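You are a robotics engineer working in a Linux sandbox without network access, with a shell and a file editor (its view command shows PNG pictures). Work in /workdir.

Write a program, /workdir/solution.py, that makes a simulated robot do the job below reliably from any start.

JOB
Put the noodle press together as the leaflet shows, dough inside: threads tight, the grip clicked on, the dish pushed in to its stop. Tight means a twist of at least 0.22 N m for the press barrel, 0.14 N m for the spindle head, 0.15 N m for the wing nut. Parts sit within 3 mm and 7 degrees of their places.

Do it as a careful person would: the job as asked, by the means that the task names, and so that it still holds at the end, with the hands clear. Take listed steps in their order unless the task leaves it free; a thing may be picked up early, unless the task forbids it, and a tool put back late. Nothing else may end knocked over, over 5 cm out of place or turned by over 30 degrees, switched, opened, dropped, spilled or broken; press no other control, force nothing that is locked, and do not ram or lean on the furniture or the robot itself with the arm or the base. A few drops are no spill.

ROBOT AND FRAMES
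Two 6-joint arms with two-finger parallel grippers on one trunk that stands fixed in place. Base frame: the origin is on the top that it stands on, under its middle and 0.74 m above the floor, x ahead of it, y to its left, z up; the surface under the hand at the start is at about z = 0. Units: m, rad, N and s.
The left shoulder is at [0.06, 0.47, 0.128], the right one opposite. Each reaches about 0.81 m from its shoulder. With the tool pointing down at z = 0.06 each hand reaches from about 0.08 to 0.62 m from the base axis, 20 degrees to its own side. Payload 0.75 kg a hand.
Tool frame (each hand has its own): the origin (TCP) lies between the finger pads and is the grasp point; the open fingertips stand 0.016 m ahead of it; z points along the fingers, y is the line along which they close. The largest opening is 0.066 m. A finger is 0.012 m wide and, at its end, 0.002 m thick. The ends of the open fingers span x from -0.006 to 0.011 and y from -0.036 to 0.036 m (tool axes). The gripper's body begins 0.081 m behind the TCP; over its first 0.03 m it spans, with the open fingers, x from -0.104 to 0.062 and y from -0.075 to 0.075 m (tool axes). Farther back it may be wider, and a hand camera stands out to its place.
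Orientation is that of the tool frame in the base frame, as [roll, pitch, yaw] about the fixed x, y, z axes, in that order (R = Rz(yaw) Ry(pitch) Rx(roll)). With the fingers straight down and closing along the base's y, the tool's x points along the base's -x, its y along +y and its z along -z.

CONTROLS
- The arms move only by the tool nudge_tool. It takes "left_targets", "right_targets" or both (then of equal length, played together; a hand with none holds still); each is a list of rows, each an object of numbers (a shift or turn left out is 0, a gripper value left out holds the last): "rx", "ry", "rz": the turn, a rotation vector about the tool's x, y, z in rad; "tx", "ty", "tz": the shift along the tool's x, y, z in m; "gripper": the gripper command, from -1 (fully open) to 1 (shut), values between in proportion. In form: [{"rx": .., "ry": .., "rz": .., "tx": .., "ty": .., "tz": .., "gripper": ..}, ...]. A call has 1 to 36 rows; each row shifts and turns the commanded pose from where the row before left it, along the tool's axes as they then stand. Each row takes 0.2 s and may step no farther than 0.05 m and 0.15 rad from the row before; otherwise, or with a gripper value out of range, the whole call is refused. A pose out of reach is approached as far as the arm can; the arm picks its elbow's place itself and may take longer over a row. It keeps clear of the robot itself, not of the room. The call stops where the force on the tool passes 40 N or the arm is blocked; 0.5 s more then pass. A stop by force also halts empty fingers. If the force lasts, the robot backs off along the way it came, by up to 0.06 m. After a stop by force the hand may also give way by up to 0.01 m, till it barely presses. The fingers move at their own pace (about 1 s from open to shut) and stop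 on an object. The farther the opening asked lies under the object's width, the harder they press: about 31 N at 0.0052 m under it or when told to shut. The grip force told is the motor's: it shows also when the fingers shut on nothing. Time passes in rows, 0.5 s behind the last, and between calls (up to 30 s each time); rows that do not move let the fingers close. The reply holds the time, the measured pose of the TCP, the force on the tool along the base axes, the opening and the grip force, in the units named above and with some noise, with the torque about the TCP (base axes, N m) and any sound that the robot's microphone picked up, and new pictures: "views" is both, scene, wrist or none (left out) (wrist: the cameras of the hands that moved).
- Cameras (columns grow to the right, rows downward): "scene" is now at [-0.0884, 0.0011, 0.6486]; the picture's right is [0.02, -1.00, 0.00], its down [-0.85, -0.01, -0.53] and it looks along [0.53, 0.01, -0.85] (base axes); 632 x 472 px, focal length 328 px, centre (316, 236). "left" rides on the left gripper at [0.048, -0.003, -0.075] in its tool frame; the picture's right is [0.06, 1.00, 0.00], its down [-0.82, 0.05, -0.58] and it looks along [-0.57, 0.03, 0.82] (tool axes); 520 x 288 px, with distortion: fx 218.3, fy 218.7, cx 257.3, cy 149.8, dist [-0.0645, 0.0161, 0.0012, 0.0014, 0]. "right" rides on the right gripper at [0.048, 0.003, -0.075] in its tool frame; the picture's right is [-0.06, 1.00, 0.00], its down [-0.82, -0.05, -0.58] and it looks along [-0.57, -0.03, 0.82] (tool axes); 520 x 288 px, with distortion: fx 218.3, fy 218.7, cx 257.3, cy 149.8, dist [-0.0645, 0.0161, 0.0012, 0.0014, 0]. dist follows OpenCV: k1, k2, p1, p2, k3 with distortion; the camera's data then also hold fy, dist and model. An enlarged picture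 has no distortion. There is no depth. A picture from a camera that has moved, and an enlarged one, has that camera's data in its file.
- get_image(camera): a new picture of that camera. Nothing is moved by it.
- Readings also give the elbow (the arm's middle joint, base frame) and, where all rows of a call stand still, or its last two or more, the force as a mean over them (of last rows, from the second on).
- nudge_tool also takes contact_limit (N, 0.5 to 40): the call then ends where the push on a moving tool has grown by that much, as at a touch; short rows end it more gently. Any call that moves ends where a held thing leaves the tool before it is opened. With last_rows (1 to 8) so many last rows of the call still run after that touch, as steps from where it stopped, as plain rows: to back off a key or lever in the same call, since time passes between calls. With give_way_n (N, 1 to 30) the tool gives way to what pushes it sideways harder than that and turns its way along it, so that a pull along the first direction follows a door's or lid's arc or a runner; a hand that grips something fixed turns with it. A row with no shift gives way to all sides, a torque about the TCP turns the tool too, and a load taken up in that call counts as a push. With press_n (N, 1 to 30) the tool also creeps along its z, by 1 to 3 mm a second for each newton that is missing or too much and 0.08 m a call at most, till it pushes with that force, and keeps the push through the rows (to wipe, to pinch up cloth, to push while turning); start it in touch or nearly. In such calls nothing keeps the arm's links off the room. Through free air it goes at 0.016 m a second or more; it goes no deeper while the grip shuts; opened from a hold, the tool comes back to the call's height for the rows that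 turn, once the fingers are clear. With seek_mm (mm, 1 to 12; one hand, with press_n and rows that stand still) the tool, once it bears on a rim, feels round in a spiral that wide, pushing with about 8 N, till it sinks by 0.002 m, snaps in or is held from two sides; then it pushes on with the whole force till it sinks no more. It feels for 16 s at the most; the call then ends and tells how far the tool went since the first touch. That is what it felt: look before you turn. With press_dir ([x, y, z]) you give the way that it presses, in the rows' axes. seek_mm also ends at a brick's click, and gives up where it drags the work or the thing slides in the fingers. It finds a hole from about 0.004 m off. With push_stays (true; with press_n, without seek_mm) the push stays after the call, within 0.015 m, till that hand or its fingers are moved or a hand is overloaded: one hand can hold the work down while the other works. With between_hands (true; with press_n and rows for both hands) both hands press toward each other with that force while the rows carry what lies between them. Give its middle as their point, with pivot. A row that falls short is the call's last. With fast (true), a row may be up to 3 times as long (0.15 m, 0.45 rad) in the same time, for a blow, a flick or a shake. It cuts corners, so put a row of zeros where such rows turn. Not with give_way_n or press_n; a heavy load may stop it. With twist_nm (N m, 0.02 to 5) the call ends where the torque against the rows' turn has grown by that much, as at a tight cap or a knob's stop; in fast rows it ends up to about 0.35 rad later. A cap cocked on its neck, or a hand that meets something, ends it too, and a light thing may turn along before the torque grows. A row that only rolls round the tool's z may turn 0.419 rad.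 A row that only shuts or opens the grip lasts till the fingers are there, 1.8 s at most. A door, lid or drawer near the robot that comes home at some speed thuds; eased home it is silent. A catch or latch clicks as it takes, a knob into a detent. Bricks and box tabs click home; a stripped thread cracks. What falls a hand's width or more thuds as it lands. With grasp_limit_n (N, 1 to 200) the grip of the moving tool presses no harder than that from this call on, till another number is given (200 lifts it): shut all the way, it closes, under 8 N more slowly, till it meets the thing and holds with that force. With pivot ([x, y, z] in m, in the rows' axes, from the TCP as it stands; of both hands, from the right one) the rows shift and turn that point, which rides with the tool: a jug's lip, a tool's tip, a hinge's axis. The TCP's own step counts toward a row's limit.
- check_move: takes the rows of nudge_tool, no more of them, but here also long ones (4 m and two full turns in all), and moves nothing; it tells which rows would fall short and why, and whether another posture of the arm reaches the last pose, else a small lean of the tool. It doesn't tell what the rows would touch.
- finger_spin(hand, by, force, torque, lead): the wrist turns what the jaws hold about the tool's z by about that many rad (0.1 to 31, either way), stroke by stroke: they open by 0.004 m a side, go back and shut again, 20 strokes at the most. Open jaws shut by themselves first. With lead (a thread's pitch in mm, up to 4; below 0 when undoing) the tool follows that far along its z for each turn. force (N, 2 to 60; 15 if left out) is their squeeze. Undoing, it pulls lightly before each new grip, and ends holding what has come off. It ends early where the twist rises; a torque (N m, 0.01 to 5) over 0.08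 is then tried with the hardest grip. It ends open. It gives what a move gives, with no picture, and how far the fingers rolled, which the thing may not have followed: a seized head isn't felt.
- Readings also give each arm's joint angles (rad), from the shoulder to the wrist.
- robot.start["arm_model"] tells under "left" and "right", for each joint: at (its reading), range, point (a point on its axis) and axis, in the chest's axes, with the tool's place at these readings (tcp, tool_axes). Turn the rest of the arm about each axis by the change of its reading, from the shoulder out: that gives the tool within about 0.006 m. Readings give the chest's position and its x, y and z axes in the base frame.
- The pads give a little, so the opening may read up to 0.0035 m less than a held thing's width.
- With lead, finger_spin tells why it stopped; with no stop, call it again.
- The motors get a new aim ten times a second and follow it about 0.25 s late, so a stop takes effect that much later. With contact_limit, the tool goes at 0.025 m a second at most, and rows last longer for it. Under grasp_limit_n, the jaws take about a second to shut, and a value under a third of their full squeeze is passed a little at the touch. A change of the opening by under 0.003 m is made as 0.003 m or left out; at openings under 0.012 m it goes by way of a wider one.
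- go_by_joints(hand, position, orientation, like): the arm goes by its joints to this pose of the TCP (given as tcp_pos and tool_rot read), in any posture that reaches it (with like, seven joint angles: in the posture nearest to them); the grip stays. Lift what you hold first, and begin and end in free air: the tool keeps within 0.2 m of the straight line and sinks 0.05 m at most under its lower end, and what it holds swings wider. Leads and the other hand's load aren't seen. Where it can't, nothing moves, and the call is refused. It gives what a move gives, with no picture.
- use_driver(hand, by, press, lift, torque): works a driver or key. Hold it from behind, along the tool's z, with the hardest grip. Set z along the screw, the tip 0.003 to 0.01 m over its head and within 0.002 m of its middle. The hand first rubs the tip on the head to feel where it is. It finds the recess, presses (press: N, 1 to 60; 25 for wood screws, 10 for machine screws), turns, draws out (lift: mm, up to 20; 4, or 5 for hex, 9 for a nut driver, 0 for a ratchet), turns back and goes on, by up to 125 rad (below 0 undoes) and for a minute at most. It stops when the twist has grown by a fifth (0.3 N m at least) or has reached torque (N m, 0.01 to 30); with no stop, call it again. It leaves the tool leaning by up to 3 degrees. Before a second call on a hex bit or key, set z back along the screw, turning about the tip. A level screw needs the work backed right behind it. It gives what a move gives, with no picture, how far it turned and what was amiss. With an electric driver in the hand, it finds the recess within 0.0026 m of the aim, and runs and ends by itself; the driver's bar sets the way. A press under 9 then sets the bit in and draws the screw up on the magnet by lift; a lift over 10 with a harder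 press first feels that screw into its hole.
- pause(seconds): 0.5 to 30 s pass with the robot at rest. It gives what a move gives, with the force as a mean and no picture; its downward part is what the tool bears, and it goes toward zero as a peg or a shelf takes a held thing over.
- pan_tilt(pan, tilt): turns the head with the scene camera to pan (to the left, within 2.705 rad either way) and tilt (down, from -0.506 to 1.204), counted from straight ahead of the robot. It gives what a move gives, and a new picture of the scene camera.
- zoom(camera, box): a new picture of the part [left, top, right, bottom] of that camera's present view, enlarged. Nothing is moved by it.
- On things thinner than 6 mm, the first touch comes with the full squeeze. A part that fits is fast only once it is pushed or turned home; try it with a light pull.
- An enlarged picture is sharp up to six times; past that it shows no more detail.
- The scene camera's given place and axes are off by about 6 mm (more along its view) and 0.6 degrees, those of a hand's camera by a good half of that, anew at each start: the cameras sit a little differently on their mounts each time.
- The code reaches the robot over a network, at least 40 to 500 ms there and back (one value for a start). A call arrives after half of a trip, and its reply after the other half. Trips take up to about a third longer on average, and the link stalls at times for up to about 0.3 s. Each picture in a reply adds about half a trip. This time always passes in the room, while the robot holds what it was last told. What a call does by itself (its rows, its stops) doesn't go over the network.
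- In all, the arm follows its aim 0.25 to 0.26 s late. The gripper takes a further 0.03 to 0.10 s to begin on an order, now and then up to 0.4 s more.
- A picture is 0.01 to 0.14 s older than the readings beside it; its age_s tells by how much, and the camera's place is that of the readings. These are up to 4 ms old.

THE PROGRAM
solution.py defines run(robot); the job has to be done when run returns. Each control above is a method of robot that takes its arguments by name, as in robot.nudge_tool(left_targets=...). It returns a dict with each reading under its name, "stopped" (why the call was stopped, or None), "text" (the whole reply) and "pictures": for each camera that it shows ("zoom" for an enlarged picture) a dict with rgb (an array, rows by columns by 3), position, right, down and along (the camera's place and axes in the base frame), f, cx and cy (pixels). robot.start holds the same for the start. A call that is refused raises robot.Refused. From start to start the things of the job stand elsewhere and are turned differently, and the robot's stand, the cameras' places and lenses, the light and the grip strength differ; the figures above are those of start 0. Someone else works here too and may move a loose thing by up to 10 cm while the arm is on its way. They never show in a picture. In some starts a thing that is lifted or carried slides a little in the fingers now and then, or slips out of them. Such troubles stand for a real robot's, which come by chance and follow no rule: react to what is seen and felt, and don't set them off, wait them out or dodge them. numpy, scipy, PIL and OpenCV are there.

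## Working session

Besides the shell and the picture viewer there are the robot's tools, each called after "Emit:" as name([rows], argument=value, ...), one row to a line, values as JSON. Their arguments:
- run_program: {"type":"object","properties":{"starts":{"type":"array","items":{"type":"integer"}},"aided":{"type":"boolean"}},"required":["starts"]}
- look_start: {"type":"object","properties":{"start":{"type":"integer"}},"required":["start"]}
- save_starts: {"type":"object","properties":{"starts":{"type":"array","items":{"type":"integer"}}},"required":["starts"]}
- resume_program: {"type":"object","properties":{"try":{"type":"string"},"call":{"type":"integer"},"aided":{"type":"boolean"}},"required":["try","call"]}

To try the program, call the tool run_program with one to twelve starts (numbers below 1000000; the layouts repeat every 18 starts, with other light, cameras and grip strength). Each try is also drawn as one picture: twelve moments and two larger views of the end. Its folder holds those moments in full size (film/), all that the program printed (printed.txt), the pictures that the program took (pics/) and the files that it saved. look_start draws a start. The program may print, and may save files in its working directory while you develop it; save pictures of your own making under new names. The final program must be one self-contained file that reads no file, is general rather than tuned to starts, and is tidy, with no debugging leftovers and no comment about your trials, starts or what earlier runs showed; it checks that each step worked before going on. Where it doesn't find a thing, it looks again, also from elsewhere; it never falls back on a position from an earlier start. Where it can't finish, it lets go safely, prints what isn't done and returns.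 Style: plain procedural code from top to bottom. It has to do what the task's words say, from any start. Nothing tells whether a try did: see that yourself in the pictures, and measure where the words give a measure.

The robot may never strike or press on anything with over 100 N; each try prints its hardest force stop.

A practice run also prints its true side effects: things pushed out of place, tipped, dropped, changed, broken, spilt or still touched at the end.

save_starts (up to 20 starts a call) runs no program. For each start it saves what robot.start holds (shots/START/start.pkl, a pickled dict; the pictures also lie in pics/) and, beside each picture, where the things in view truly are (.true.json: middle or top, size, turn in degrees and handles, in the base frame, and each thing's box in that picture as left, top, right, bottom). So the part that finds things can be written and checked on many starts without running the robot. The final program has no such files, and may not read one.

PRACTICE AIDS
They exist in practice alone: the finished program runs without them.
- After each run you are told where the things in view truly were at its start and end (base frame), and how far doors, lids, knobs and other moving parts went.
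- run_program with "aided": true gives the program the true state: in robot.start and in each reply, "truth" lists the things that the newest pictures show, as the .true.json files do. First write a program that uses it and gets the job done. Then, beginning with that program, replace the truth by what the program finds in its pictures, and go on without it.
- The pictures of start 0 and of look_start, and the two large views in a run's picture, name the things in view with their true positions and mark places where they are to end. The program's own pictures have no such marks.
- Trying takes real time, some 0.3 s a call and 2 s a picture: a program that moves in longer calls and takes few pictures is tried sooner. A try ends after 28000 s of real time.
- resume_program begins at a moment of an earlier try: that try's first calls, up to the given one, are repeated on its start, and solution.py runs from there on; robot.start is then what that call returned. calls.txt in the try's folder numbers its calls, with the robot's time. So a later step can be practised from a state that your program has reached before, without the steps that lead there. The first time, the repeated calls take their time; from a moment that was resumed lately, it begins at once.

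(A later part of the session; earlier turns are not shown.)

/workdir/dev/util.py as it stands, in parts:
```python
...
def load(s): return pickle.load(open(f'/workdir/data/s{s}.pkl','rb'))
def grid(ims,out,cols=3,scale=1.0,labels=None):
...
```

```bash
cd /workdir; cat src/d_fit.py; cat dev/params.py dev/base.py
```

```text
# ---------------------------------------------------------------- fitting models to pictures

def make_view(picture):
    axes = np.c_[picture["right"], picture["down"], picture["along"]]
    frame = pose(Rotation.from_matrix(axes).as_matrix(), picture["position"])
    tones = cv2.GaussianBlur(np.sqrt(picture["rgb"].astype(np.float32) + 6), (0, 0), 0.8)
    tones = np.dstack([tones.mean(2), tones[..., 0] - tones[..., 1], tones[..., 2] - tones[..., 1]])
    return {"pose": frame, "f": picture["f"], "centre": np.array([picture["cx"], picture["cy"]]) - 0.5,
            "rgb": picture["rgb"], "tones": tones, "size": np.array(tones.shape[1::-1])}


def project(view, points):
    local = carry(inverse(view["pose"]), points)
    return view["centre"] + view["f"] * local[..., :2] / np.maximum(local[..., 2:], 1e-3)


def on_plane(view, pixels, z):
    pixels = np.asarray(pixels, float)
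    rays = np.concatenate([(pixels - view["centre"]) / view["f"], np.ones_like(pixels[..., :1])], -1)
    rays = rays @ view["pose"][:3, :3].T
    return view["pose"][:3, 3] + rays * (z - view["pose"][2, 3]) / np.minimum(rays[..., 2:], -1e-3)


def middle_of(body):
    return carry(body["pose"], body["model"]["middle"])


def hidden(eye, points, body, own=None):
    """Which points the body hides from the eye; own tells the hull that each point lies on."""
    back = inverse(body["pose"])
    eye, points = carry(back, eye), carry(back, points)
    rays = points - eye
    lengths = np.linalg.norm(rays, axis=1)
    out = np.zeros(len(points), bool)

    def passing(ball):
        reach = np.clip(rays @ (ball["middle"] - eye) / lengths ** 2, 0, 1)
        return np.linalg.norm(eye + rays * reach[:, None] - ball["middle"], axis=1) < ball["radius"]

    if not passing(body["model"]).any():
        return out
    for index, hull in enumerate(body["model"]["hulls"]):
        near = np.flatnonzero(passing(hull) & ~out & (own != index))
        if len(near):
            normals, offsets = hull["planes"][:, :3], hull["planes"][:, 3] + body.get("skin", 0.15 * MM)
            rate = rays[near] @ normals.T
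            cross = -(normals @ eye + offsets) / np.where(np.abs(rate) < 1e-12, 1e-12, rate)
            enter = np.where(rate < 0, cross, 0).max(1)
            leave = np.where(rate >= 0, cross, 1).min(1)
            out[near] = enter < np.minimum(leave, 1)
    return out


def outline(view, body, others=(), spacing=5.0):
    """Points on the body's visible edges, with their pixels and the edges' normals in the picture."""
    edges = body["model"]["edges"]
    eye = carry(inverse(body["pose"]), view["pose"][:3, 3])
    sight = eye - edges[:, :3]
    first, second = (sight * edges[:, 6:9]).sum(1) > 0, (sight * edges[:, 9:12]).sum(1) > 0
    edges = edges[(first != second) | (first & (edges[:, 12] > 0))]
    start, run = edges[:, :3], edges[:, 3:6] - edges[:, :3]
    sight = start + run / 2 - eye
    lengths = view["f"] * np.linalg.norm(np.cross(run, sight), axis=1) / (sight ** 2).sum(1)
    ends = np.cumsum(lengths)
    along = np.arange(spacing / 2, ends[-1], spacing)
    index = np.searchsorted(ends, along)
    share = 1 - (ends[index] - along) / lengths[index]
    points = carry(body["pose"], start[index] + run[index] * share[:, None])
    pixels = project(view, points)
    keep = np.flatnonzero(((pixels > 3) & (pixels < view["size"] - 4)).all(1))
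    keep = keep[~hidden(view["pose"][:3, 3], points[keep], body, edges[index[keep], 13])]
    for other in others:
        if other is not body and len(keep):
            keep = keep[~hidden(view["pose"][:3, 3], points[keep], other)]
    points, pixels, index = points[keep], pixels[keep], index[keep]
    tangents = unit(project(view, points + 1e-4 * unit(run[index]) @ body["pose"][:3, :3].T) - pixels)
    return points, pixels, tangents[:, ::-1] * [1, -1]


def edges_across(view, pixels, normals, reach):
    """The strongest few edges on each normal: their offsets in pixels and strengths from 0 to 1."""
    steps = np.arange(-reach - 4, reach + 5, dtype=np.float32)
    lines = pixels[:, None] + steps[None, :, None] * normals[:, None]
    tangents = (normals[:, ::-1] * [1, -1])[:, None]
    profile = sum(cv2.remap(view["tones"], (lines + side * tangents).astype(np.float32), None, cv2.INTER_LINEAR,
                            borderMode=cv2.BORDER_REPLICATE) for side in (-2, 0, 2)) / 3
    slope = np.linalg.norm(profile[:, 2:] - profile[:, :-2], axis=2)
    left, mid, right = slope[:, 2:-4], slope[:, 3:-3], slope[:, 4:-2]
    sharp = mid - 0.7 * np.minimum(slope[:, :-6], slope[:, 6:])
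    strength = np.where((mid >= left) & (mid > right), sharp ** 2 / (sharp ** 2 + 0.35 ** 2), 0)
    offsets = steps[4:-4] + (left - right) / np.minimum(2 * (left - 2 * mid + right), -1e-6)
    best = np.argsort(-strength, axis=1)[:, :4]
    return np.take_along_axis(offsets, best, 1), np.take_along_axis(strength, best, 1)


def elbow_room(pixels, normals, spacing):
    """How far each point may look along its normal, both ways, before another model edge is nearer."""
    apart = pixels[cKDTree(pixels).query(pixels, min(12, len(pixels)))[1]] - pixels[:, None]
    across = (apart * normals[:, None]).sum(2)
    beside = ((apart ** 2).sum(2) - across ** 2 < (0.55 * spacing) ** 2) & (np.abs(across) > 1.5)
    return (np.where(beside & (across < 0), across / 2, -99).max(1, keepdims=True),
            np.where(beside & (across > 0), across / 2, 99).min(1, keepdims=True))


def freedom(members, frame, shifts, turns):
    """Bodies and views that may move as one, with the spread expected along and about the frame's axes."""
    spread = np.r_[np.broadcast_to(shifts, 3) * MM, np.broadcast_to(turns, 3) * DEG]
    return {"members": members, "frame": frame.copy(), "spread": np.maximum(spread, 1e-7), "moved": np.zeros(6)}


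def fit(views, bodies, freedoms, others=(), reaches=(10, 5, 3), spacing=5.0):
    """Moves the freedoms till the bodies' edges lie on the pictures' edges; returns the covariance."""
    spread = np.concatenate([free["spread"] for free in freedoms])
    system = np.eye(len(spread))
    for reach in reaches:
        rows, offsets, strengths = [], [], []
        for view in views:
            for body in bodies:
                signs = [any(m is body for m in free["members"]) - any(m is view for m in free["members"])
                         for free in freedoms]
                if not any(signs):
                    continue
                points, pixels, normals = outline(view, body, [*bodies, *others], spacing * body.get("sparse", 1))
                if len(points) < 3:
                    continue
                local = carry(inverse(view["pose"]), points)
                slopes = np.c_[normals, -(normals * local[:, :2]).sum(1) / local[:, 2]] * view["f"] / local[:, 2:]
                slopes = slopes @ view["pose"][:3, :3].T
                rows.append(np.hstack([sign * part @ free["frame"][:3, :3] for sign, free in zip(signs, freedoms)
                                       for part in (slopes, np.cross(points - free["frame"][:3, 3], slopes))]))
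                found = edges_across(view, pixels, normals, reach)
                offsets.append(found[0])
                strengths.append(found[1])
        if not rows:
            break
        rows, offsets, strengths = np.vstack(rows) * spread, np.vstack(offsets), np.vstack(strengths)
        moved = np.concatenate([free["moved"] for free in freedoms]) / spread
        step = np.zeros(len(spread))
        for width in np.geomspace(0.6 * reach, max(0.2 * reach, 0.7), 6):
            weights = strengths * np.exp(-0.5 * ((offsets - (rows @ step)[:, None]) / width) ** 2)
            total = weights.sum(1) + 1e-9
            trust = total / (total + 0.3) / (width ** 2 + 1.5)
            system = (rows.T * trust) @ rows + np.eye(len(spread))
            step = np.linalg.solve(system, rows.T @ (trust * (weights * offsets).sum(1) / total) - moved)
        for free, change in zip(freedoms, (step * spread).reshape(-1, 6)):
            motion = free["frame"] @ pose(turn(change[3:]), change[:3]) @ inverse(free["frame"])
            for member in free["members"]:
                member["pose"] = motion @ member["pose"]
            free["frame"], free["moved"] = motion @ free["frame"], free["moved"] + change
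    return np.linalg.inv(system) * np.outer(spread, spread)


def agreement(view, body, others=(), spacing=4.0):
    """The share of the body's visible edges that the picture shows, and their length in pixels."""
    _, pixels, normals = outline(view, body, others, spacing)
    if len(pixels) < 6:
        return 0.0, 0.0
    offsets, strengths = edges_across(view, pixels, normals, 3)
    return float((strengths * np.exp(-0.5 * (offsets / 1.2) ** 2)).max(1).mean()), len(pixels) * spacing

import sys,json,os
sys.path.insert(0,'/workdir/dev')
for f in ('a_head','b_shape','d_fit'): exec(open(f'/workdir/src/{f}.py').read())
P0={
'stand':dict(xb=-56,xf=100,hy=66,t=5,bx0=-31,bx1=31,by=54,bz=44,bt=7,ly=44,r=24.5,ri=20,top=56,tr=23.5,sx0=-48,sx1=-42,sy=40,sz=17),
'die':dict(r=24.5,z0=4,top=10,rs=19,h1=7.5,h2=14.5),
'dough':dict(r=20.5,rt=18.5,c=2,top=38),
'barrel':dict(R=29,c=24,r=25,top=75,ri=22,Ri=25.5,rt=24.5),
'head':dict(rp=21,zp=6,z0=6,z1=22,z2=24,R=29,Rt=27,Ri=25.5,rb=9,zb=30,rs=5,zc0=50,zc1=53,rc=10,sq=4,zq=67,rt=3,top=82),
'crank':dict(x0=-12,w0=11.5,r0=6,x1=68,w1=9,r1=8,t=16,xp=57,rp=3.5,top=34,h=4.3),
'nut':dict(r=8.5,h=12,ri=3.2,rb=4,t=2,ax=7,az=1.5,bx=15,bz=5,cx=20,cz=15,dx=18,dz=21,ex=11,ez=19.5,fx=6,fz=11.5),
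'grip':dict(r=10,z1=22,R=12,z2=27,r3=10.5,z3=32,r4=5,top=34,ri=5),
'dish':dict(hx=68,hy=37,r=12,top=20,bx=62,by=31,w=2.5,zm=5,m=2),
'beige':dict(hx=115,hy=140,t=8,r=3),
'blue':dict(hx=115,hy=140,t=8,r=3,x0=-90,x1=-52,y0=47,y1=55,y2=82,y3=90,bt=16),
}
def shape(n,p):
    g=type('g',(),p)
    if n=='stand':
        return [('teal',box(g.xb,g.xf,-g.hy,g.hy,0,g.t)),('teal',box(g.bx0,g.bx1,-g.by,g.by,g.bz-g.bt,g.bz)),
                ('teal',box(g.bx0,g.bx1,g.ly,g.by,g.t,g.bz-g.bt)),('teal',box(g.bx0,g.bx1,-g.by,-g.ly,g.t,g.bz-g.bt)),
                ('teal',box(g.sx0,g.sx1,-g.sy,g.sy,g.t,g.sz)),('steel',lathe((g.r,g.bz),(g.r,g.top-1),(g.tr,g.top)))],[(circle(g.ri,g.top),1)]
    if n=='die':
        return [('brass',lathe((g.r,g.z0),(g.r,g.top))),('brass',lathe((g.rs,0),(g.rs,g.z0)))],[]
    if n=='dough':
        return [('white',lathe((g.rt,0),(g.r,g.c),(g.r,g.top-g.c),(g.rt,g.top)))],[]
    if n=='barrel':
        return [('steel',lathe((g.R,0),(g.R,g.c))),('steel',lathe((g.r,g.c),(g.r,g.top-1),(g.rt,g.top)))],[(circle(g.ri,g.top),1),(circle(g.Ri,0),-1)]
    if n=='head':
        return [('brass',lathe((g.R,g.z0),(g.R,g.z1),(g.Rt,g.z2))),('red',lathe((g.rp,0),(g.rp,g.zp))),('brass',lathe((g.rb,g.z2),(g.rb,g.zb))),
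                ('steel',lathe((g.rs,g.zb),(g.rs,g.zc0))),('steel',lathe((g.rc,g.zc0),(g.rc,g.zc1))),('steel',lathe((g.sq*1.2,g.zc1),(g.sq*1.2,g.zq))),
                ('steel',lathe((g.rt,g.zq),(g.rt,g.top)))],[(circle(g.Ri,g.z0),-1)]
    if n=='crank':
        c=[(g.x1-g.r1,g.w1-g.r1,g.r1),(g.x0+g.r0,g.w0-g.r0,g.r0),(g.x0+g.r0,-g.w0+g.r0,g.r0),(g.x1-g.r1,-g.w1+g.r1,g.r1)]
        return [('teal',np.vstack([rounded(c,0),rounded(c,g.t)])),('steel',lathe((g.rp,g.t),(g.rp,g.top-1.5),(g.rp-1,g.top),x=g.xp))],[(square(g.h,g.t),1),(square(g.h,0),-1)]
    if n=='nut':
        w=[(g.ax,g.az),(g.bx,g.bz),(g.cx,g.cz),(g.dx,g.dz),(g.ex,g.ez),(g.fx,g.fz)]
        return [('brass',lathe((g.r,0),(g.r,g.h)))]+[('brass',np.array([(s*x,y,z) for x,z in w for y in (-g.t,g.t)])) for s in (1,-1)],[(circle(g.ri,g.h),1),(circle(g.rb,0),-1)]
    if n=='grip':
        return [('wood',lathe((g.r,0),(g.r,g.z1))),('wood',lathe((g.r,g.z1),(g.R,g.z2),(g.r3,g.z3),(g.r4,g.top)))],[(circle(g.ri,0),-1)]
    if n=='dish':
        return [('white',np.vstack([oblong(g.bx,g.by,g.r-g.hx+g.bx,0),oblong(g.hx-g.m,g.hy-g.m,g.r-g.m,g.zm),oblong(g.hx,g.hy,g.r,g.top)]))],[(oblong(g.hx-g.w,g.hy-g.w,g.r-g.w,g.top),1)]
    if n=='beige':
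        return [('beige',np.vstack([oblong(g.hx,g.hy,g.r,0),oblong(g.hx,g.hy,g.r,g.t)]))],[]
    if n=='blue':
        return [('blue',np.vstack([oblong(g.hx,g.hy,g.r,0),oblong(g.hx,g.hy,g.r,g.t)])),('wood',box(g.x0,g.x1,g.y0,g.y1,g.t,g.bt)),('wood',box(g.x0,g.x1,g.y2,g.y3,g.t,g.bt))],[]
NAMES={'stand':'noodle press stand','die':'noodle die','dough':'dough roll','crank':'crank','dish':'noodle dish','barrel':'press barrel','head':'spindle head','nut':'wing nut','grip':'crank grip','beige':'beige prep board','blue':'blue prep board'}
P={k:dict(v) for k,v in P0.items()}
if os.path.exists('/workdir/dev/P.json'):
    for k,v in json.load(open('/workdir/dev/P.json')).items(): P[k].update({a:b for a,b in v.items() if a in P[k]})
def draw(view,bodies,others=(),k=1.0,crop=None,gain=True):
    im=view['rgb'].astype(float)
    if gain: im=np.clip(im*150/np.percentile(im,75),0,255)
    o=np.zeros(2)
    if crop is not None:
        c=project(view,middle_of(crop)); h=view['f']*crop['model']['radius']/np.linalg.norm(middle_of(crop)-view['pose'][:3,3])*1.15
        k=200/h; o=c-h
        im=cv2.warpAffine(im,np.array([[k,0,-o[0]*k],[0,k,-o[1]*k]]),(400,400),flags=cv2.INTER_CUBIC)
    elif k!=1: im=cv2.warpAffine(im,np.array([[k,0,0],[0,k,0]]),tuple(int(x) for x in view['size']*k),flags=cv2.INTER_CUBIC)
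    im=np.ascontiguousarray(np.clip(im,0,255).astype(np.uint8))
    for b in bodies:
        _,px,_=outline(view,b,[*bodies,*others],4/k)
        for u in (px-o)*k: cv2.circle(im,(int(u[0]*16),int(u[1]*16)),14,(255,0,255),-1,cv2.LINE_AA,4)
    return im
from params import *
exec(open('/workdir/src/c_arm.py').read())
import pickle
def tool(r,h): return pose(Rotation.from_euler('xyz',r[h+'_tool_rot']).as_matrix(),r[h+'_tcp_pos'])
def joints(r,h): return np.delete(r[h+'_joint angles'],2)
def rows_path(Ts):
    rows=[]
    for A,B in zip(Ts,Ts[1:]):
        d=inverse(A)@B
        rows.append(dict(zip(('tx','ty','tz','rx','ry','rz'),map(float,[*d[:3,3],*turn_of(d)]))))
    return rows
def jmove(robot,r,**T):
    Q={h:(joints(r,h),backward(h,B)) for h,B in T.items()}
    n=1
    while True:
        Ps={h:[forward(h,a+(b-a)*i/n) for i in range(n+1)] for h,(a,b) in Q.items()}
        if all(gap(A,B)[0]<0.04 and gap(A,B)[1]<0.14 for p in Ps.values() for A,B in zip(p,p[1:])): break
        n+=1
    R={h+'_targets':rows_path(p) for h,p in Ps.items()}
    for i in range(0,n,36):
        r=robot.nudge_tool(**{k:v[i:i+36] for k,v in R.items()})
    return r
```

```bash
cd /workdir; cat dev/init0.py; cat dev/util.py; cat dev/fingerfit.py; cat solution.py; cat dev/P.json | tr -d '\n ' | head -c 3000
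```

```text
from params import *
from util import *
def resp(view,sc):
    t=cv2.resize(view['tones'],None,fx=sc,fy=sc,interpolation=cv2.INTER_AREA)
    gx,gy=cv2.Sobel(t,-1,1,0)/4,cv2.Sobel(t,-1,0,1)/4
    a,b,c=(gx*gx).sum(2),(gx*gy).sum(2),(gy*gy).sum(2)
    m=a+c; out=[]
    for k in range(8):
        th=k*np.pi/8
        co=((a-c)*np.cos(2*th)+2*b*np.sin(2*th))/(m+1e-6)
        out.append(cv2.GaussianBlur(cv2.dilate((np.maximum(co,0)**2*m/(m+0.5**2)).astype(np.float32),np.ones((2,2))),(0,0),0.8))
    out=np.array(out); return out-0.5*out.mean(0)
def rests(n,t):
    if n in('die','dough') or (n in('barrel','head') and t['tilt']<30): return [np.eye(4)]
    Y=[about_z(a) for a in np.arange(0,360,10)*DEG]
    if n in('barrel','head','grip'): return [y@about_y(t['tilt']*DEG) for y in Y]
    if n=='nut': return [y@about_x(90*DEG)@about_z(r*DEG) for y in Y for r in(-25,0,25)]
    if n=='crank' and t['tilt']>60: return [y@about_x(s*90*DEG) for y in Y for s in(1,-1)]
    if n=='crank': return [about_z(t['yaw']*DEG)@about_x(s*DEG) for s in (-25,0,25)]
    return [about_z((t['yaw']-90)*DEG),about_z((t['yaw']+90)*DEG)]
out={}
for s in range(18):
    d=load(s)
    for n,full in NAMES.items():
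        t=d['truth'][full]
        pic=d['zoom'].get(full) or d['over'][0 if n=='beige' else 1]
        v=make_view(pic); m=model(*shape(n,P[n])); X=np.array(t['centre'])
        ppm=v['f']/np.linalg.norm(X-v['pose'][:3,3])
        sc=min(1,(1/1.0/MM)/ppm); R=np.pad(resp(v,sc),((0,0),(30,30),(30,30))); c=[]
        for T in rests(n,t):
            b={'model':m,'pose':pose(T,X-T[:3,:3]@m['middle'])}
            _,px,nr=outline(v,b,(),2/sc)
            k=np.round(np.arctan2(nr[:,1],nr[:,0])/np.pi*8).astype(int)%8
            q=np.round((px+0.5)*sc-0.5).astype(int)+30
            S=sum(R[kk,y-25:y+26,x-25:x+26] for kk,(x,y) in zip(k,q))/len(k)
            iy,ix=np.unravel_index(S.argmax(),S.shape)
            X2=on_plane(v,project(v,X)+np.array([ix-25,iy-25])/sc,X[2])
            b['pose'][:3,3]+=X2-X; c.append((S.max(),b))
        c.sort(key=lambda x:-x[0]); res=[]
        for sc_,b in c[:5]:
            fit([v],[b],[freedom([b],pose(place=middle_of(b)),(10,10,3),(8,8,15))],reaches=(10,8,5,3))
            res.append((agreement(v,b)[0],b))
        a,b=max(res,key=lambda x:x[0]); out[s,n]=(b['pose'],a)
    print(s,' '.join('%s %.2f'%(n,out[s,n][1]) for n in NAMES))
pickle.dump(out,open('/workdir/data/poses.pkl','wb'))
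import pickle, numpy as np, cv2
from PIL import Image, ImageDraw
def load(s): return pickle.load(open(f'/workdir/data/s{s}.pkl','rb'))
def grid(ims,out,cols=3,scale=1.0,labels=None):
    ims=[Image.fromarray(np.ascontiguousarray(i).astype(np.uint8)) for i in ims]
    w=int(max(i.width for i in ims)*scale);h=int(max(i.height for i in ims)*scale)
    rows=(len(ims)+cols-1)//cols
    W=Image.new('RGB',(w*cols,h*rows))
    for k,im in enumerate(ims):
        im=im.resize((int(im.width*scale),int(im.height*scale)),Image.LANCZOS)
        if labels: ImageDraw.Draw(im).text((3,3),str(labels[k]),fill=(255,255,0))
        W.paste(im,((k%cols)*w,(k//cols)*h))
    W.save(out)
from base import *
from util import *
from scipy.optimize import least_squares
# silhouettes of the dark fingers -> finger shape and camera mounts
data=[]
for s in range(18):
    d=load(s)
    for h in SIDE:
        for key,w in ((h,0.0659),(h+'2',d['r'][h+'_width'])):
            v=make_view(d[key]); v['pose']=inverse(tool(d['r'],h))@v['pose']
            if key==h+'2': N=v['pose'].copy()
            data.append([s,h,w,v])
        data[-2][3]['pose']=N.copy()
        for x in data[-2:]: x[3]['pose0']=N.copy()
print(data[0][3]['pose'].round(4),data[2][3]['pose'].round(4),[x[2] for x in data[:8]])
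F=dict(xa=-6,xb=6,y0=0,y1=2,xc=-10,xd=10,y2=0,y3=16,zt=16)
def finger(F,w,sg):
    g=type('g',(),F); w=w/MM/2
    return np.array([(x,sg*(w+y),g.zt) for x in(g.xa,g.xb) for y in (g.y0,g.y1)]+[(x,sg*(w+y),-15) for x in(g.xc,g.xd) for y in (g.y2,g.y3)])
def contour(v):
    g=cv2.GaussianBlur(v['rgb'].astype(np.float32),(0,0),1).max(2)
    t=np.percentile(g,20); m=(g<t*1.0+25).astype(np.uint8)
    m=cv2.morphologyEx(m,cv2.MORPH_OPEN,np.ones((3,3)))
    return cv2.distanceTransform(1-m,cv2.DIST_L2,5)-cv2.distanceTransform(m,cv2.DIST_L2,5)
def segs(F,w):
    out=[]
    for sg in(1,-1):
        p=finger(F,w,sg)*MM
        for a,b,n in((0,4,8),(0,2,3),(2,3,1),(3,7,8)):
            t=((np.arange(n)+.5)/n)[:,None]*(0.7 if n==8 else 1); out.append(p[a]+(p[b]-p[a])*t)
    return np.vstack(out)
from scipy.ndimage import map_coordinates
for x in data: x.append(contour(x[3]))
mount={(s,h):np.zeros(6) for s in range(18) for h in SIDE}
def res(x,F,m):
    v=dict(x[3]); v['pose']=pose(turn(m[3:]*DEG)@v['pose0'][:3,:3],v['pose0'][:3,3]+m[:3]*MM)
    px=project(v,segs(F,x[2])); return map_coordinates(x[4],[px[:,1],px[:,0]],order=1,mode='nearest')*1000/v['f']*0.1
keys=[k for k in F if k!='zt']; mk=list(mount)
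def allres(p):
    G={**F,**dict(zip(keys,p))}; M=p[len(keys):].reshape(-1,6)
    return np.concatenate([res(x,G,M[i//2]) for i,x in enumerate(data)]+[(M/[3,3,3,.35,.35,.35]).ravel()*0.3,(p[:len(keys)]-[F[k] for k in keys])*0.05])
from scipy.sparse import lil_matrix
p=np.r_[[F[k] for k in keys],np.zeros(216)];n=len(allres(p));S=lil_matrix((n,len(p)));S[:,:len(keys)]=1
for i in range(72): S[i*40:i*40+40,len(keys)+i//2*6:len(keys)+i//2*6+6]=1
for i in range(216): S[72*40+i,len(keys)+i]=1
for fs in (2,0.5,0.2):
    p=least_squares(allres,p,jac_sparsity=S,loss='soft_l1' if fs>0.3 else 'cauchy',f_scale=fs,diff_step=None,max_nfev=40,x_scale=1).x
print(dict(zip(keys,p.round(2))));M=p[len(keys):].reshape(-1,6);print(M.mean(0).round(2),M.std(0).round(2),np.median(abs(allres(p)[:2880])))
G={**F,**dict(zip(keys,p))}
pickle.dump(dict(zip(mk,M)),open('../data/mounts.pkl','wb'))
ims=[]
for i in (0,1,38,39,50,51):
    x=data[i];m=M[i//2];v=x[3];v['pose']=pose(turn(m[3:]*DEG)@v['pose0'][:3,:3],v['pose0'][:3,3]+m[:3]*MM)
    v['rgb']=np.sqrt(v['rgb']/255.)*255
    ims.append(draw(v,[{'model':model([('black',finger(G,x[2],sg)) for sg in(1,-1)]),'pose':np.eye(4)}],k=1.5))
grid(ims,'/tmp/a.png',2)
import sys; sys.path.insert(0,'/workdir/dev')
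from base import *
def run(robot):
    r=robot.start
    T={t['name']:t for t in r['truth']}
    rng=np.random.default_rng(1)
    out=[]
    C={'left':np.array(T['beige prep board']['centre']),'right':np.array(T['blue prep board']['centre'])}
    r=jmove(robot,r,left=pose(DOWN,[0.3,0.35,0.25]),right=pose(DOWN,[0.3,-0.35,0.25]))
    for i in range(22):
        G={}
        for h in SIDE:
            while True:
                tilt=0 if i<12 else rng.uniform(0.3,0.7)*rng.choice([-1,1])
                R=about_z(rng.uniform(-3,3))@DOWN@about_y(tilt)
                p=C[h]+[rng.uniform(-.13,.05),rng.uniform(-.08,.08),rng.uniform(0.13,0.2)]
                p[:2]-=R[:2,2]*0.1
                if i in(4,5,6,7): p=np.array([rng.uniform(.2,.3),SIDE[h]*(0.02 if (i%2==0)==(h=='left') else 0.33),rng.uniform(.14,.2)])
                elif abs(p[1])<0.2: p[1]=0.2*SIDE[h]
                q=backward(h,pose(R,p))
                if q is not None and (q>JOINT_RANGE[:,0]+.2).all() and (q<JOINT_RANGE[:,1]-.2).all() and q[4]>0.4 and q[2]>0.5 and abs(q[3])<1.2: break
            G[h]=pose(R,p)
        r=jmove(robot,r,**G)
        r=robot.pause(seconds=0.5)
        for h in SIDE:
            out.append((h,{k:v for k,v in r.items() if k!='pictures'},robot.zoom(camera=h,box=[0,0,520,288])['pictures']['zoom'],G[h]))
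    pickle.dump(out,open('data.pkl','wb'))
    r=jmove(robot,r,left=pose(DOWN,[0.3,0.35,0.25]),right=pose(DOWN,[0.3,-0.35,0.25]))
    out=[]
    for yaw in (0,np.pi/2):
        r=jmove(robot,r,left=pose(about_z(yaw)@DOWN,[0.27,0.13,0.12]),right=pose(about_z(-np.pi/2)@DOWN@about_y(-0.8),[0.27,-0.12,0.15]))
        out.append((r,robot.zoom(camera='right',box=[0,0,520,288])['pictures']['zoom'],robot.get_image(camera='scene')['pictures']['scene']))
    pickle.dump(out,open('data2.pkl','wb'))
{"stand":{"xb":-55.812657036638704,"xf":100.47006919615622,"hy":65.52189491220696,"t":8.825310513677275,"bx0":-31.874184237023346,"bx1":32.14453646273198,"by":49.871360866292044,"bz":44.71955072162384,"bt":9.013259049451046,"ly":40.21708177282636,"r":24.102530401439925,"ri":20.068791821602463,"top":56.00155248275796,"tr":24.870115056013667,"sx0":-45.371341196078,"sx1":-39.383573485395004,"sy":39.67845993801038,"sz":18.08960746545061},"die":{"r":24.010377309575954,"z0":3.7137612729817246,"top":10.000203730179276,"rs":19.0,"h1":7.5,"h2":14.5},"dough":{"r":20.277209251433664,"rt":18.670684262757057,"c":2.1267243843773724,"top":38.00008703027992},"barrel":{"R":28.851461706621272,"c":21.388568536242772,"r":25.08928799878034,"top":74.99681525842568,"ri":21.479615033397256,"Ri":26.442965806128484,"rt":24.742401025007045},"head":{"rp":20.514118418864683,"zp":5.167683661722236,"z0":6.0716303992605924,"z1":22.368305321023374,"z2":24.29639220399046,"R":28.853856262884317,"Rt":26.239505859528904,"Ri":26.31311922150443,"rb":11.035379436374477,"zb":29.45730365698477,"rs":5.6601386531436795,"zc0":51.17957804211691,"zc1":54.384705628631465,"rc":10.965782533710874,"sq":4.527823993352459,"zq":66.00540145583585,"rt":2.8408232921753838,"top":82.00000113934972},"crank":{"x0":-11.827422761872226,"w0":11.63011644764204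,"r0":5.797534524847649,"x1":67.96680062446504,"w1":9.112607795006367,"r1":7.955858025981554,"t":14.56546035554965,"xp":57.164619700774416,"rp":3.8404272858568165,"top":33.99975865312139,"h":4.397572194381225},"nut":{"r":8.371902573030987,"h":13.037952999100288,"ri":3.186883367476214,"rb":4.228764527568786,"t":1.609432017213155,"ax":6.857149615194641,"az":1.8794264944340833,"bx":13.17034894958363,"bz":4.245712561830811,"cx":19.91534556143262,"cz":14.063069856569172,"dx":18.86889055718686,"dz":20.95977096465999,"ex":10.967599587642647,"ez":20.885137573740646,"fx":5.303200260945242,"fz":11.943127623233464},"grip":{"r":10.493617328040354,"z1":21.025812219058473,"R":11.879320561763926,"z2":26.101842390578746,"r3":10.87314308281548,"z3":31.11375648547171,"r4":6.539880866845814,"top":33.99994237191279,"ri":5.393487118177481},"dish":{"hx":68.16777988502136,"hy":37.18458783232562,"r":15.024296423732784,"top":19.999858191762126,"bx":60.88727409077223,"by":29.483261990244678,"w":2.7708793730548797,"zm":5.724486093783561,"m":2.9692838260768872},"beige":{"hx":114.99900961141161,"hy":139.99750152634434,"t":7.998961282587717,"r":6.264807985626355},"blue":{"hx":114.99848897267495,"hy":139.99836662908035,"t":7.998488144286537,"r":5.677357994378253,"x0":-87.51573553427801,"x1":-52.52622053312009,"y0":45.84953375089856,"y1":53.98175966042876,"y2":80.91021133374413,"y3":88.74518221932661,"bt":15.999848812360884}}
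```

View /workdir/start0/pics/000_scene.png

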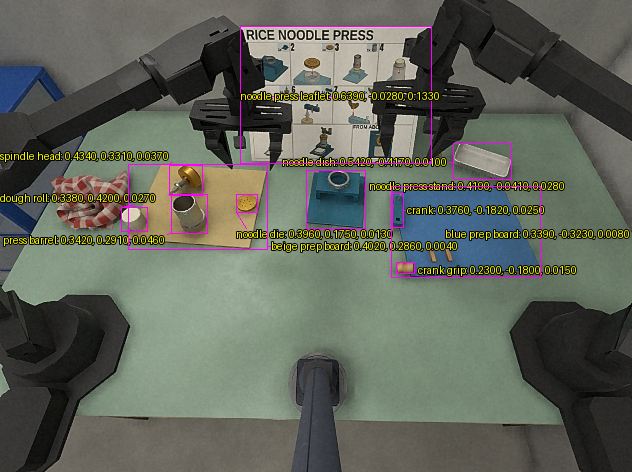

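```bash
cd /workdir/dev; cat > /tmp/l.py <<'E'
import sys; sys.path.insert(0,'/workdir/dev')
from util import *
d=load(0); print(d['zoom'].keys()); print(d['truth'].keys())
for k,v in d['truth'].items(): print(k,v)
ims=[d['zoom'][k]['rgb'] for k in d['zoom']]
grid(ims,'/tmp/a.png',4,0.6,list(d['zoom']))
E
python3 /tmp/l.py; ls /workdir/pics | head; ls /workdir/runs/003_start0 /workdir/runs/003_start0/pics /workdir/runs/002_start0/pics
```

```text
dict_keys(['noodle press stand', 'noodle die', 'dough roll', 'crank', 'noodle dish', 'press barrel', 'spindle head', 'wing nut', 'crank grip'])
dict_keys(['noodle press stand', 'noodle die', 'dough roll', 'crank', 'noodle dish', 'press barrel', 'spindle head', 'wing nut', 'crank grip', 'napkin', 'blue prep board', 'beige prep board'])
noodle press stand {'name': 'noodle press stand', 'centre': [0.419, -0.041, 0.028], 'size': [0.132, 0.156, 0.056], 'yaw': -96.0, 'tilt': 0, 'foot_top_z': [0.0, 0.056]}
noodle die {'name': 'noodle die', 'centre': [0.396, 0.175, 0.013], 'size': [0.049, 0.049, 0.01], 'yaw': 13.0, 'tilt': 0, 'foot_top_z': [0.008, 0.018]}
dough roll {'name': 'dough roll', 'centre': [0.338, 0.42, 0.027], 'size': [0.041, 0.041, 0.038], 'yaw': 34.0, 'tilt': 0, 'foot_top_z': [0.008, 0.046]}
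crank {'name': 'crank', 'centre': [0.376, -0.182, 0.025], 'size': [0.08, 0.023, 0.034], 'yaw': -9.0, 'tilt': 0, 'foot_top_z': [0.008, 0.042]}
noodle dish {'name': 'noodle dish', 'centre': [0.542, -0.417, 0.01], 'size': [0.074, 0.136, 0.02], 'yaw': 153.0, 'tilt': 0, 'foot_top_z': [0.0, 0.02]}
press barrel {'name': 'press barrel', 'centre': [0.342, 0.291, 0.046], 'size': [0.058, 0.058, 0.075], 'yaw': 86.0, 'tilt': 0, 'foot_top_z': [0.008, 0.083]}
spindle head {'name': 'spindle head', 'centre': [0.434, 0.331, 0.037], 'size': [0.058, 0.058, 0.082], 'yaw': 147.0, 'tilt': 90, 'foot_top_z': [0.008, 0.066]}
wing nut {'name': 'wing nut', 'centre': [0.574, -0.302, 0.009], 'size': [0.04, 0.017, 0.021], 'yaw': -91.0, 'tilt': 90, 'foot_top_z': [0.0, 0.017]}
crank grip {'name': 'crank grip', 'centre': [0.23, -0.18, 0.015], 'size': [0.024, 0.024, 0.034], 'yaw': 140.0, 'tilt': 111, 'foot_top_z': [-0.007, 0.037]}
napkin {'name': 'napkin', 'centre': [0.393, 0.553, 0.019], 'corners': [[0.337, 0.591, 0.011], [0.329, 0.482, 0.001], [0.498, 0.498, 0.014], [0.458, 0.674, -0.007]], 'top_z': 0.057, 'own_corners': [[0.388, 0.567, 0.001], [0.329, 0.482, 0.001], [0.484, 0.516, 0.001], [0.448, 0.68, -0.017]], 'lies_open': 0.23}
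blue prep board {'name': 'blue prep board', 'centre': [0.339, -0.323, 0.008], 'size': [0.28, 0.23, 0.016], 'yaw': -86.0, 'tilt': 0, 'foot_top_z': [0.0, 0.016]}
beige prep board {'name': 'beige prep board', 'centre': [0.402, 0.286, 0.004], 'size': [0.28, 0.23, 0.008], 'yaw': -94.0, 'tilt': 0, 'foot_top_z': [0.0, 0.008]}
/workdir/runs/002_start0/pics:
000_left.json
000_left.png
000_right.json
000_right.png
000_scene.json
000_scene.png
001_left.json
001_left.png
001_right.json
001_right.png
001_scene.json
001_scene.png

/workdir/runs/003_start0:
calls.txt
film
film.png
pics
printed.txt
solution.py

/workdir/runs/003_start0/pics:
000_left.json
000_left.png
000_right.json
000_right.png
000_scene.json
000_scene.png
001_left.json
001_left.png
001_right.json
001_right.png
001_scene.json
001_scene.png
002_zoom.json
002_zoom.png
003_zoom.json
003_zoom.png
004_zoom.json
004_zoom.png
005_zoom.json
005_zoom.png
006_zoom.json
006_zoom.png
007_zoom.json
007_zoom.png
008_zoom.json
008_zoom.png
009_zoom.json
009_zoom.png
010_zoom.json
010_zoom.png
011_zoom.json
011_zoom.png
012_zoom.json
012_zoom.png
013_zoom.json
013_zoom.png
014_zoom.json
014_zoom.png
015_zoom.json
015_zoom.png
016_zoom.json
016_zoom.png
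017_zoom.json
017_zoom.png
```

View /tmp/a.png

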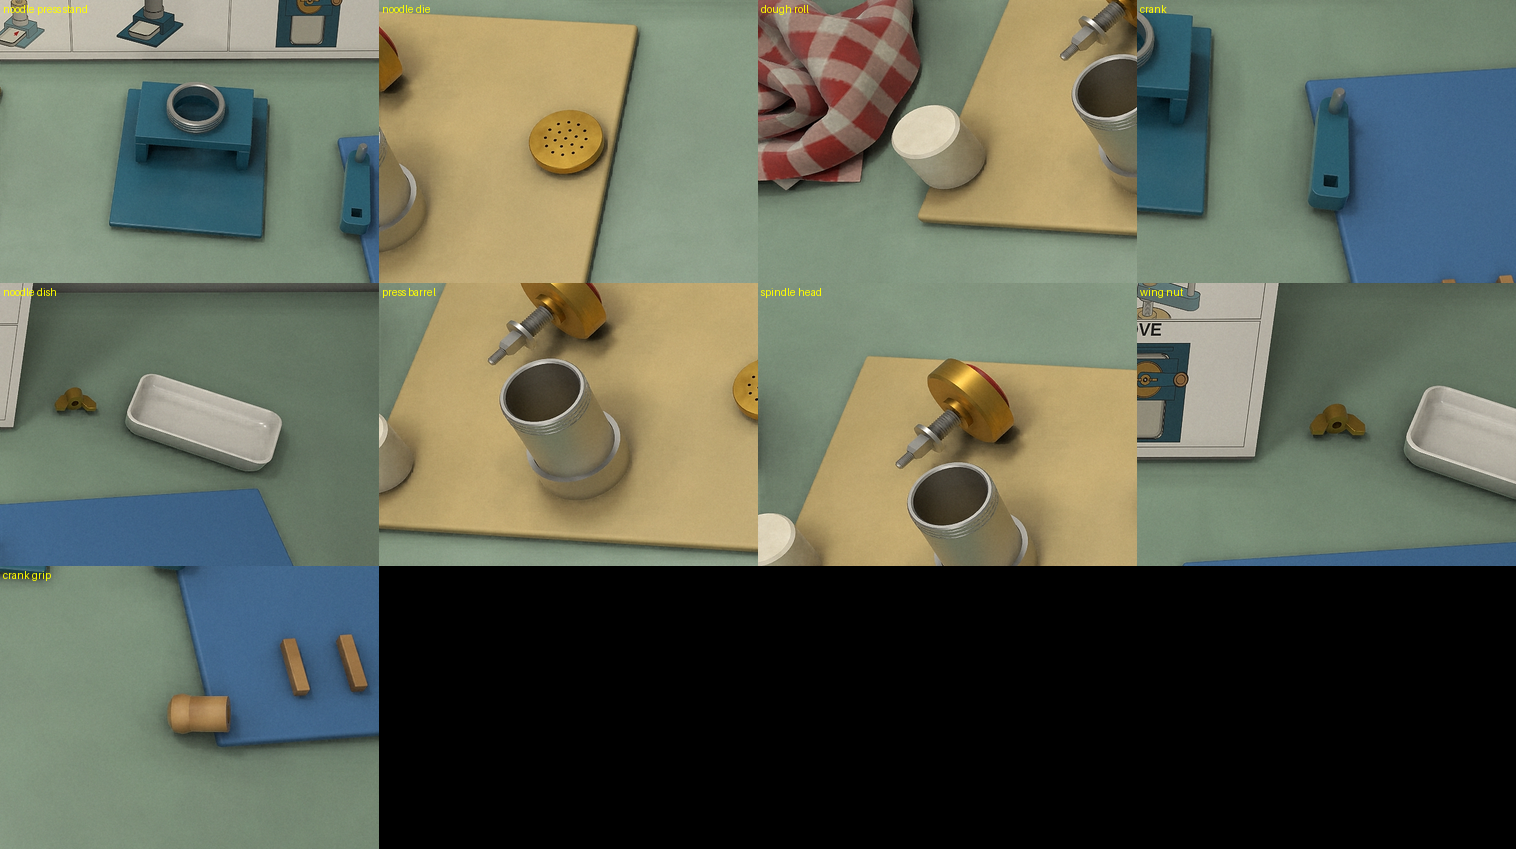

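```bash
cd /workdir/dev; cat > /tmp/l.py <<'E'
import sys; sys.path.insert(0,'/workdir/dev')
from util import *
ims=[np.array(Image.open(f'/workdir/runs/003_start0/pics/{i:03d}_zoom.png').convert('RGB')) for i in range(2,18)]
grid(ims,'/tmp/a.png',4,0.6,list(range(2,18)))
E
python3 /tmp/l.py
```

```text
(no output)
```

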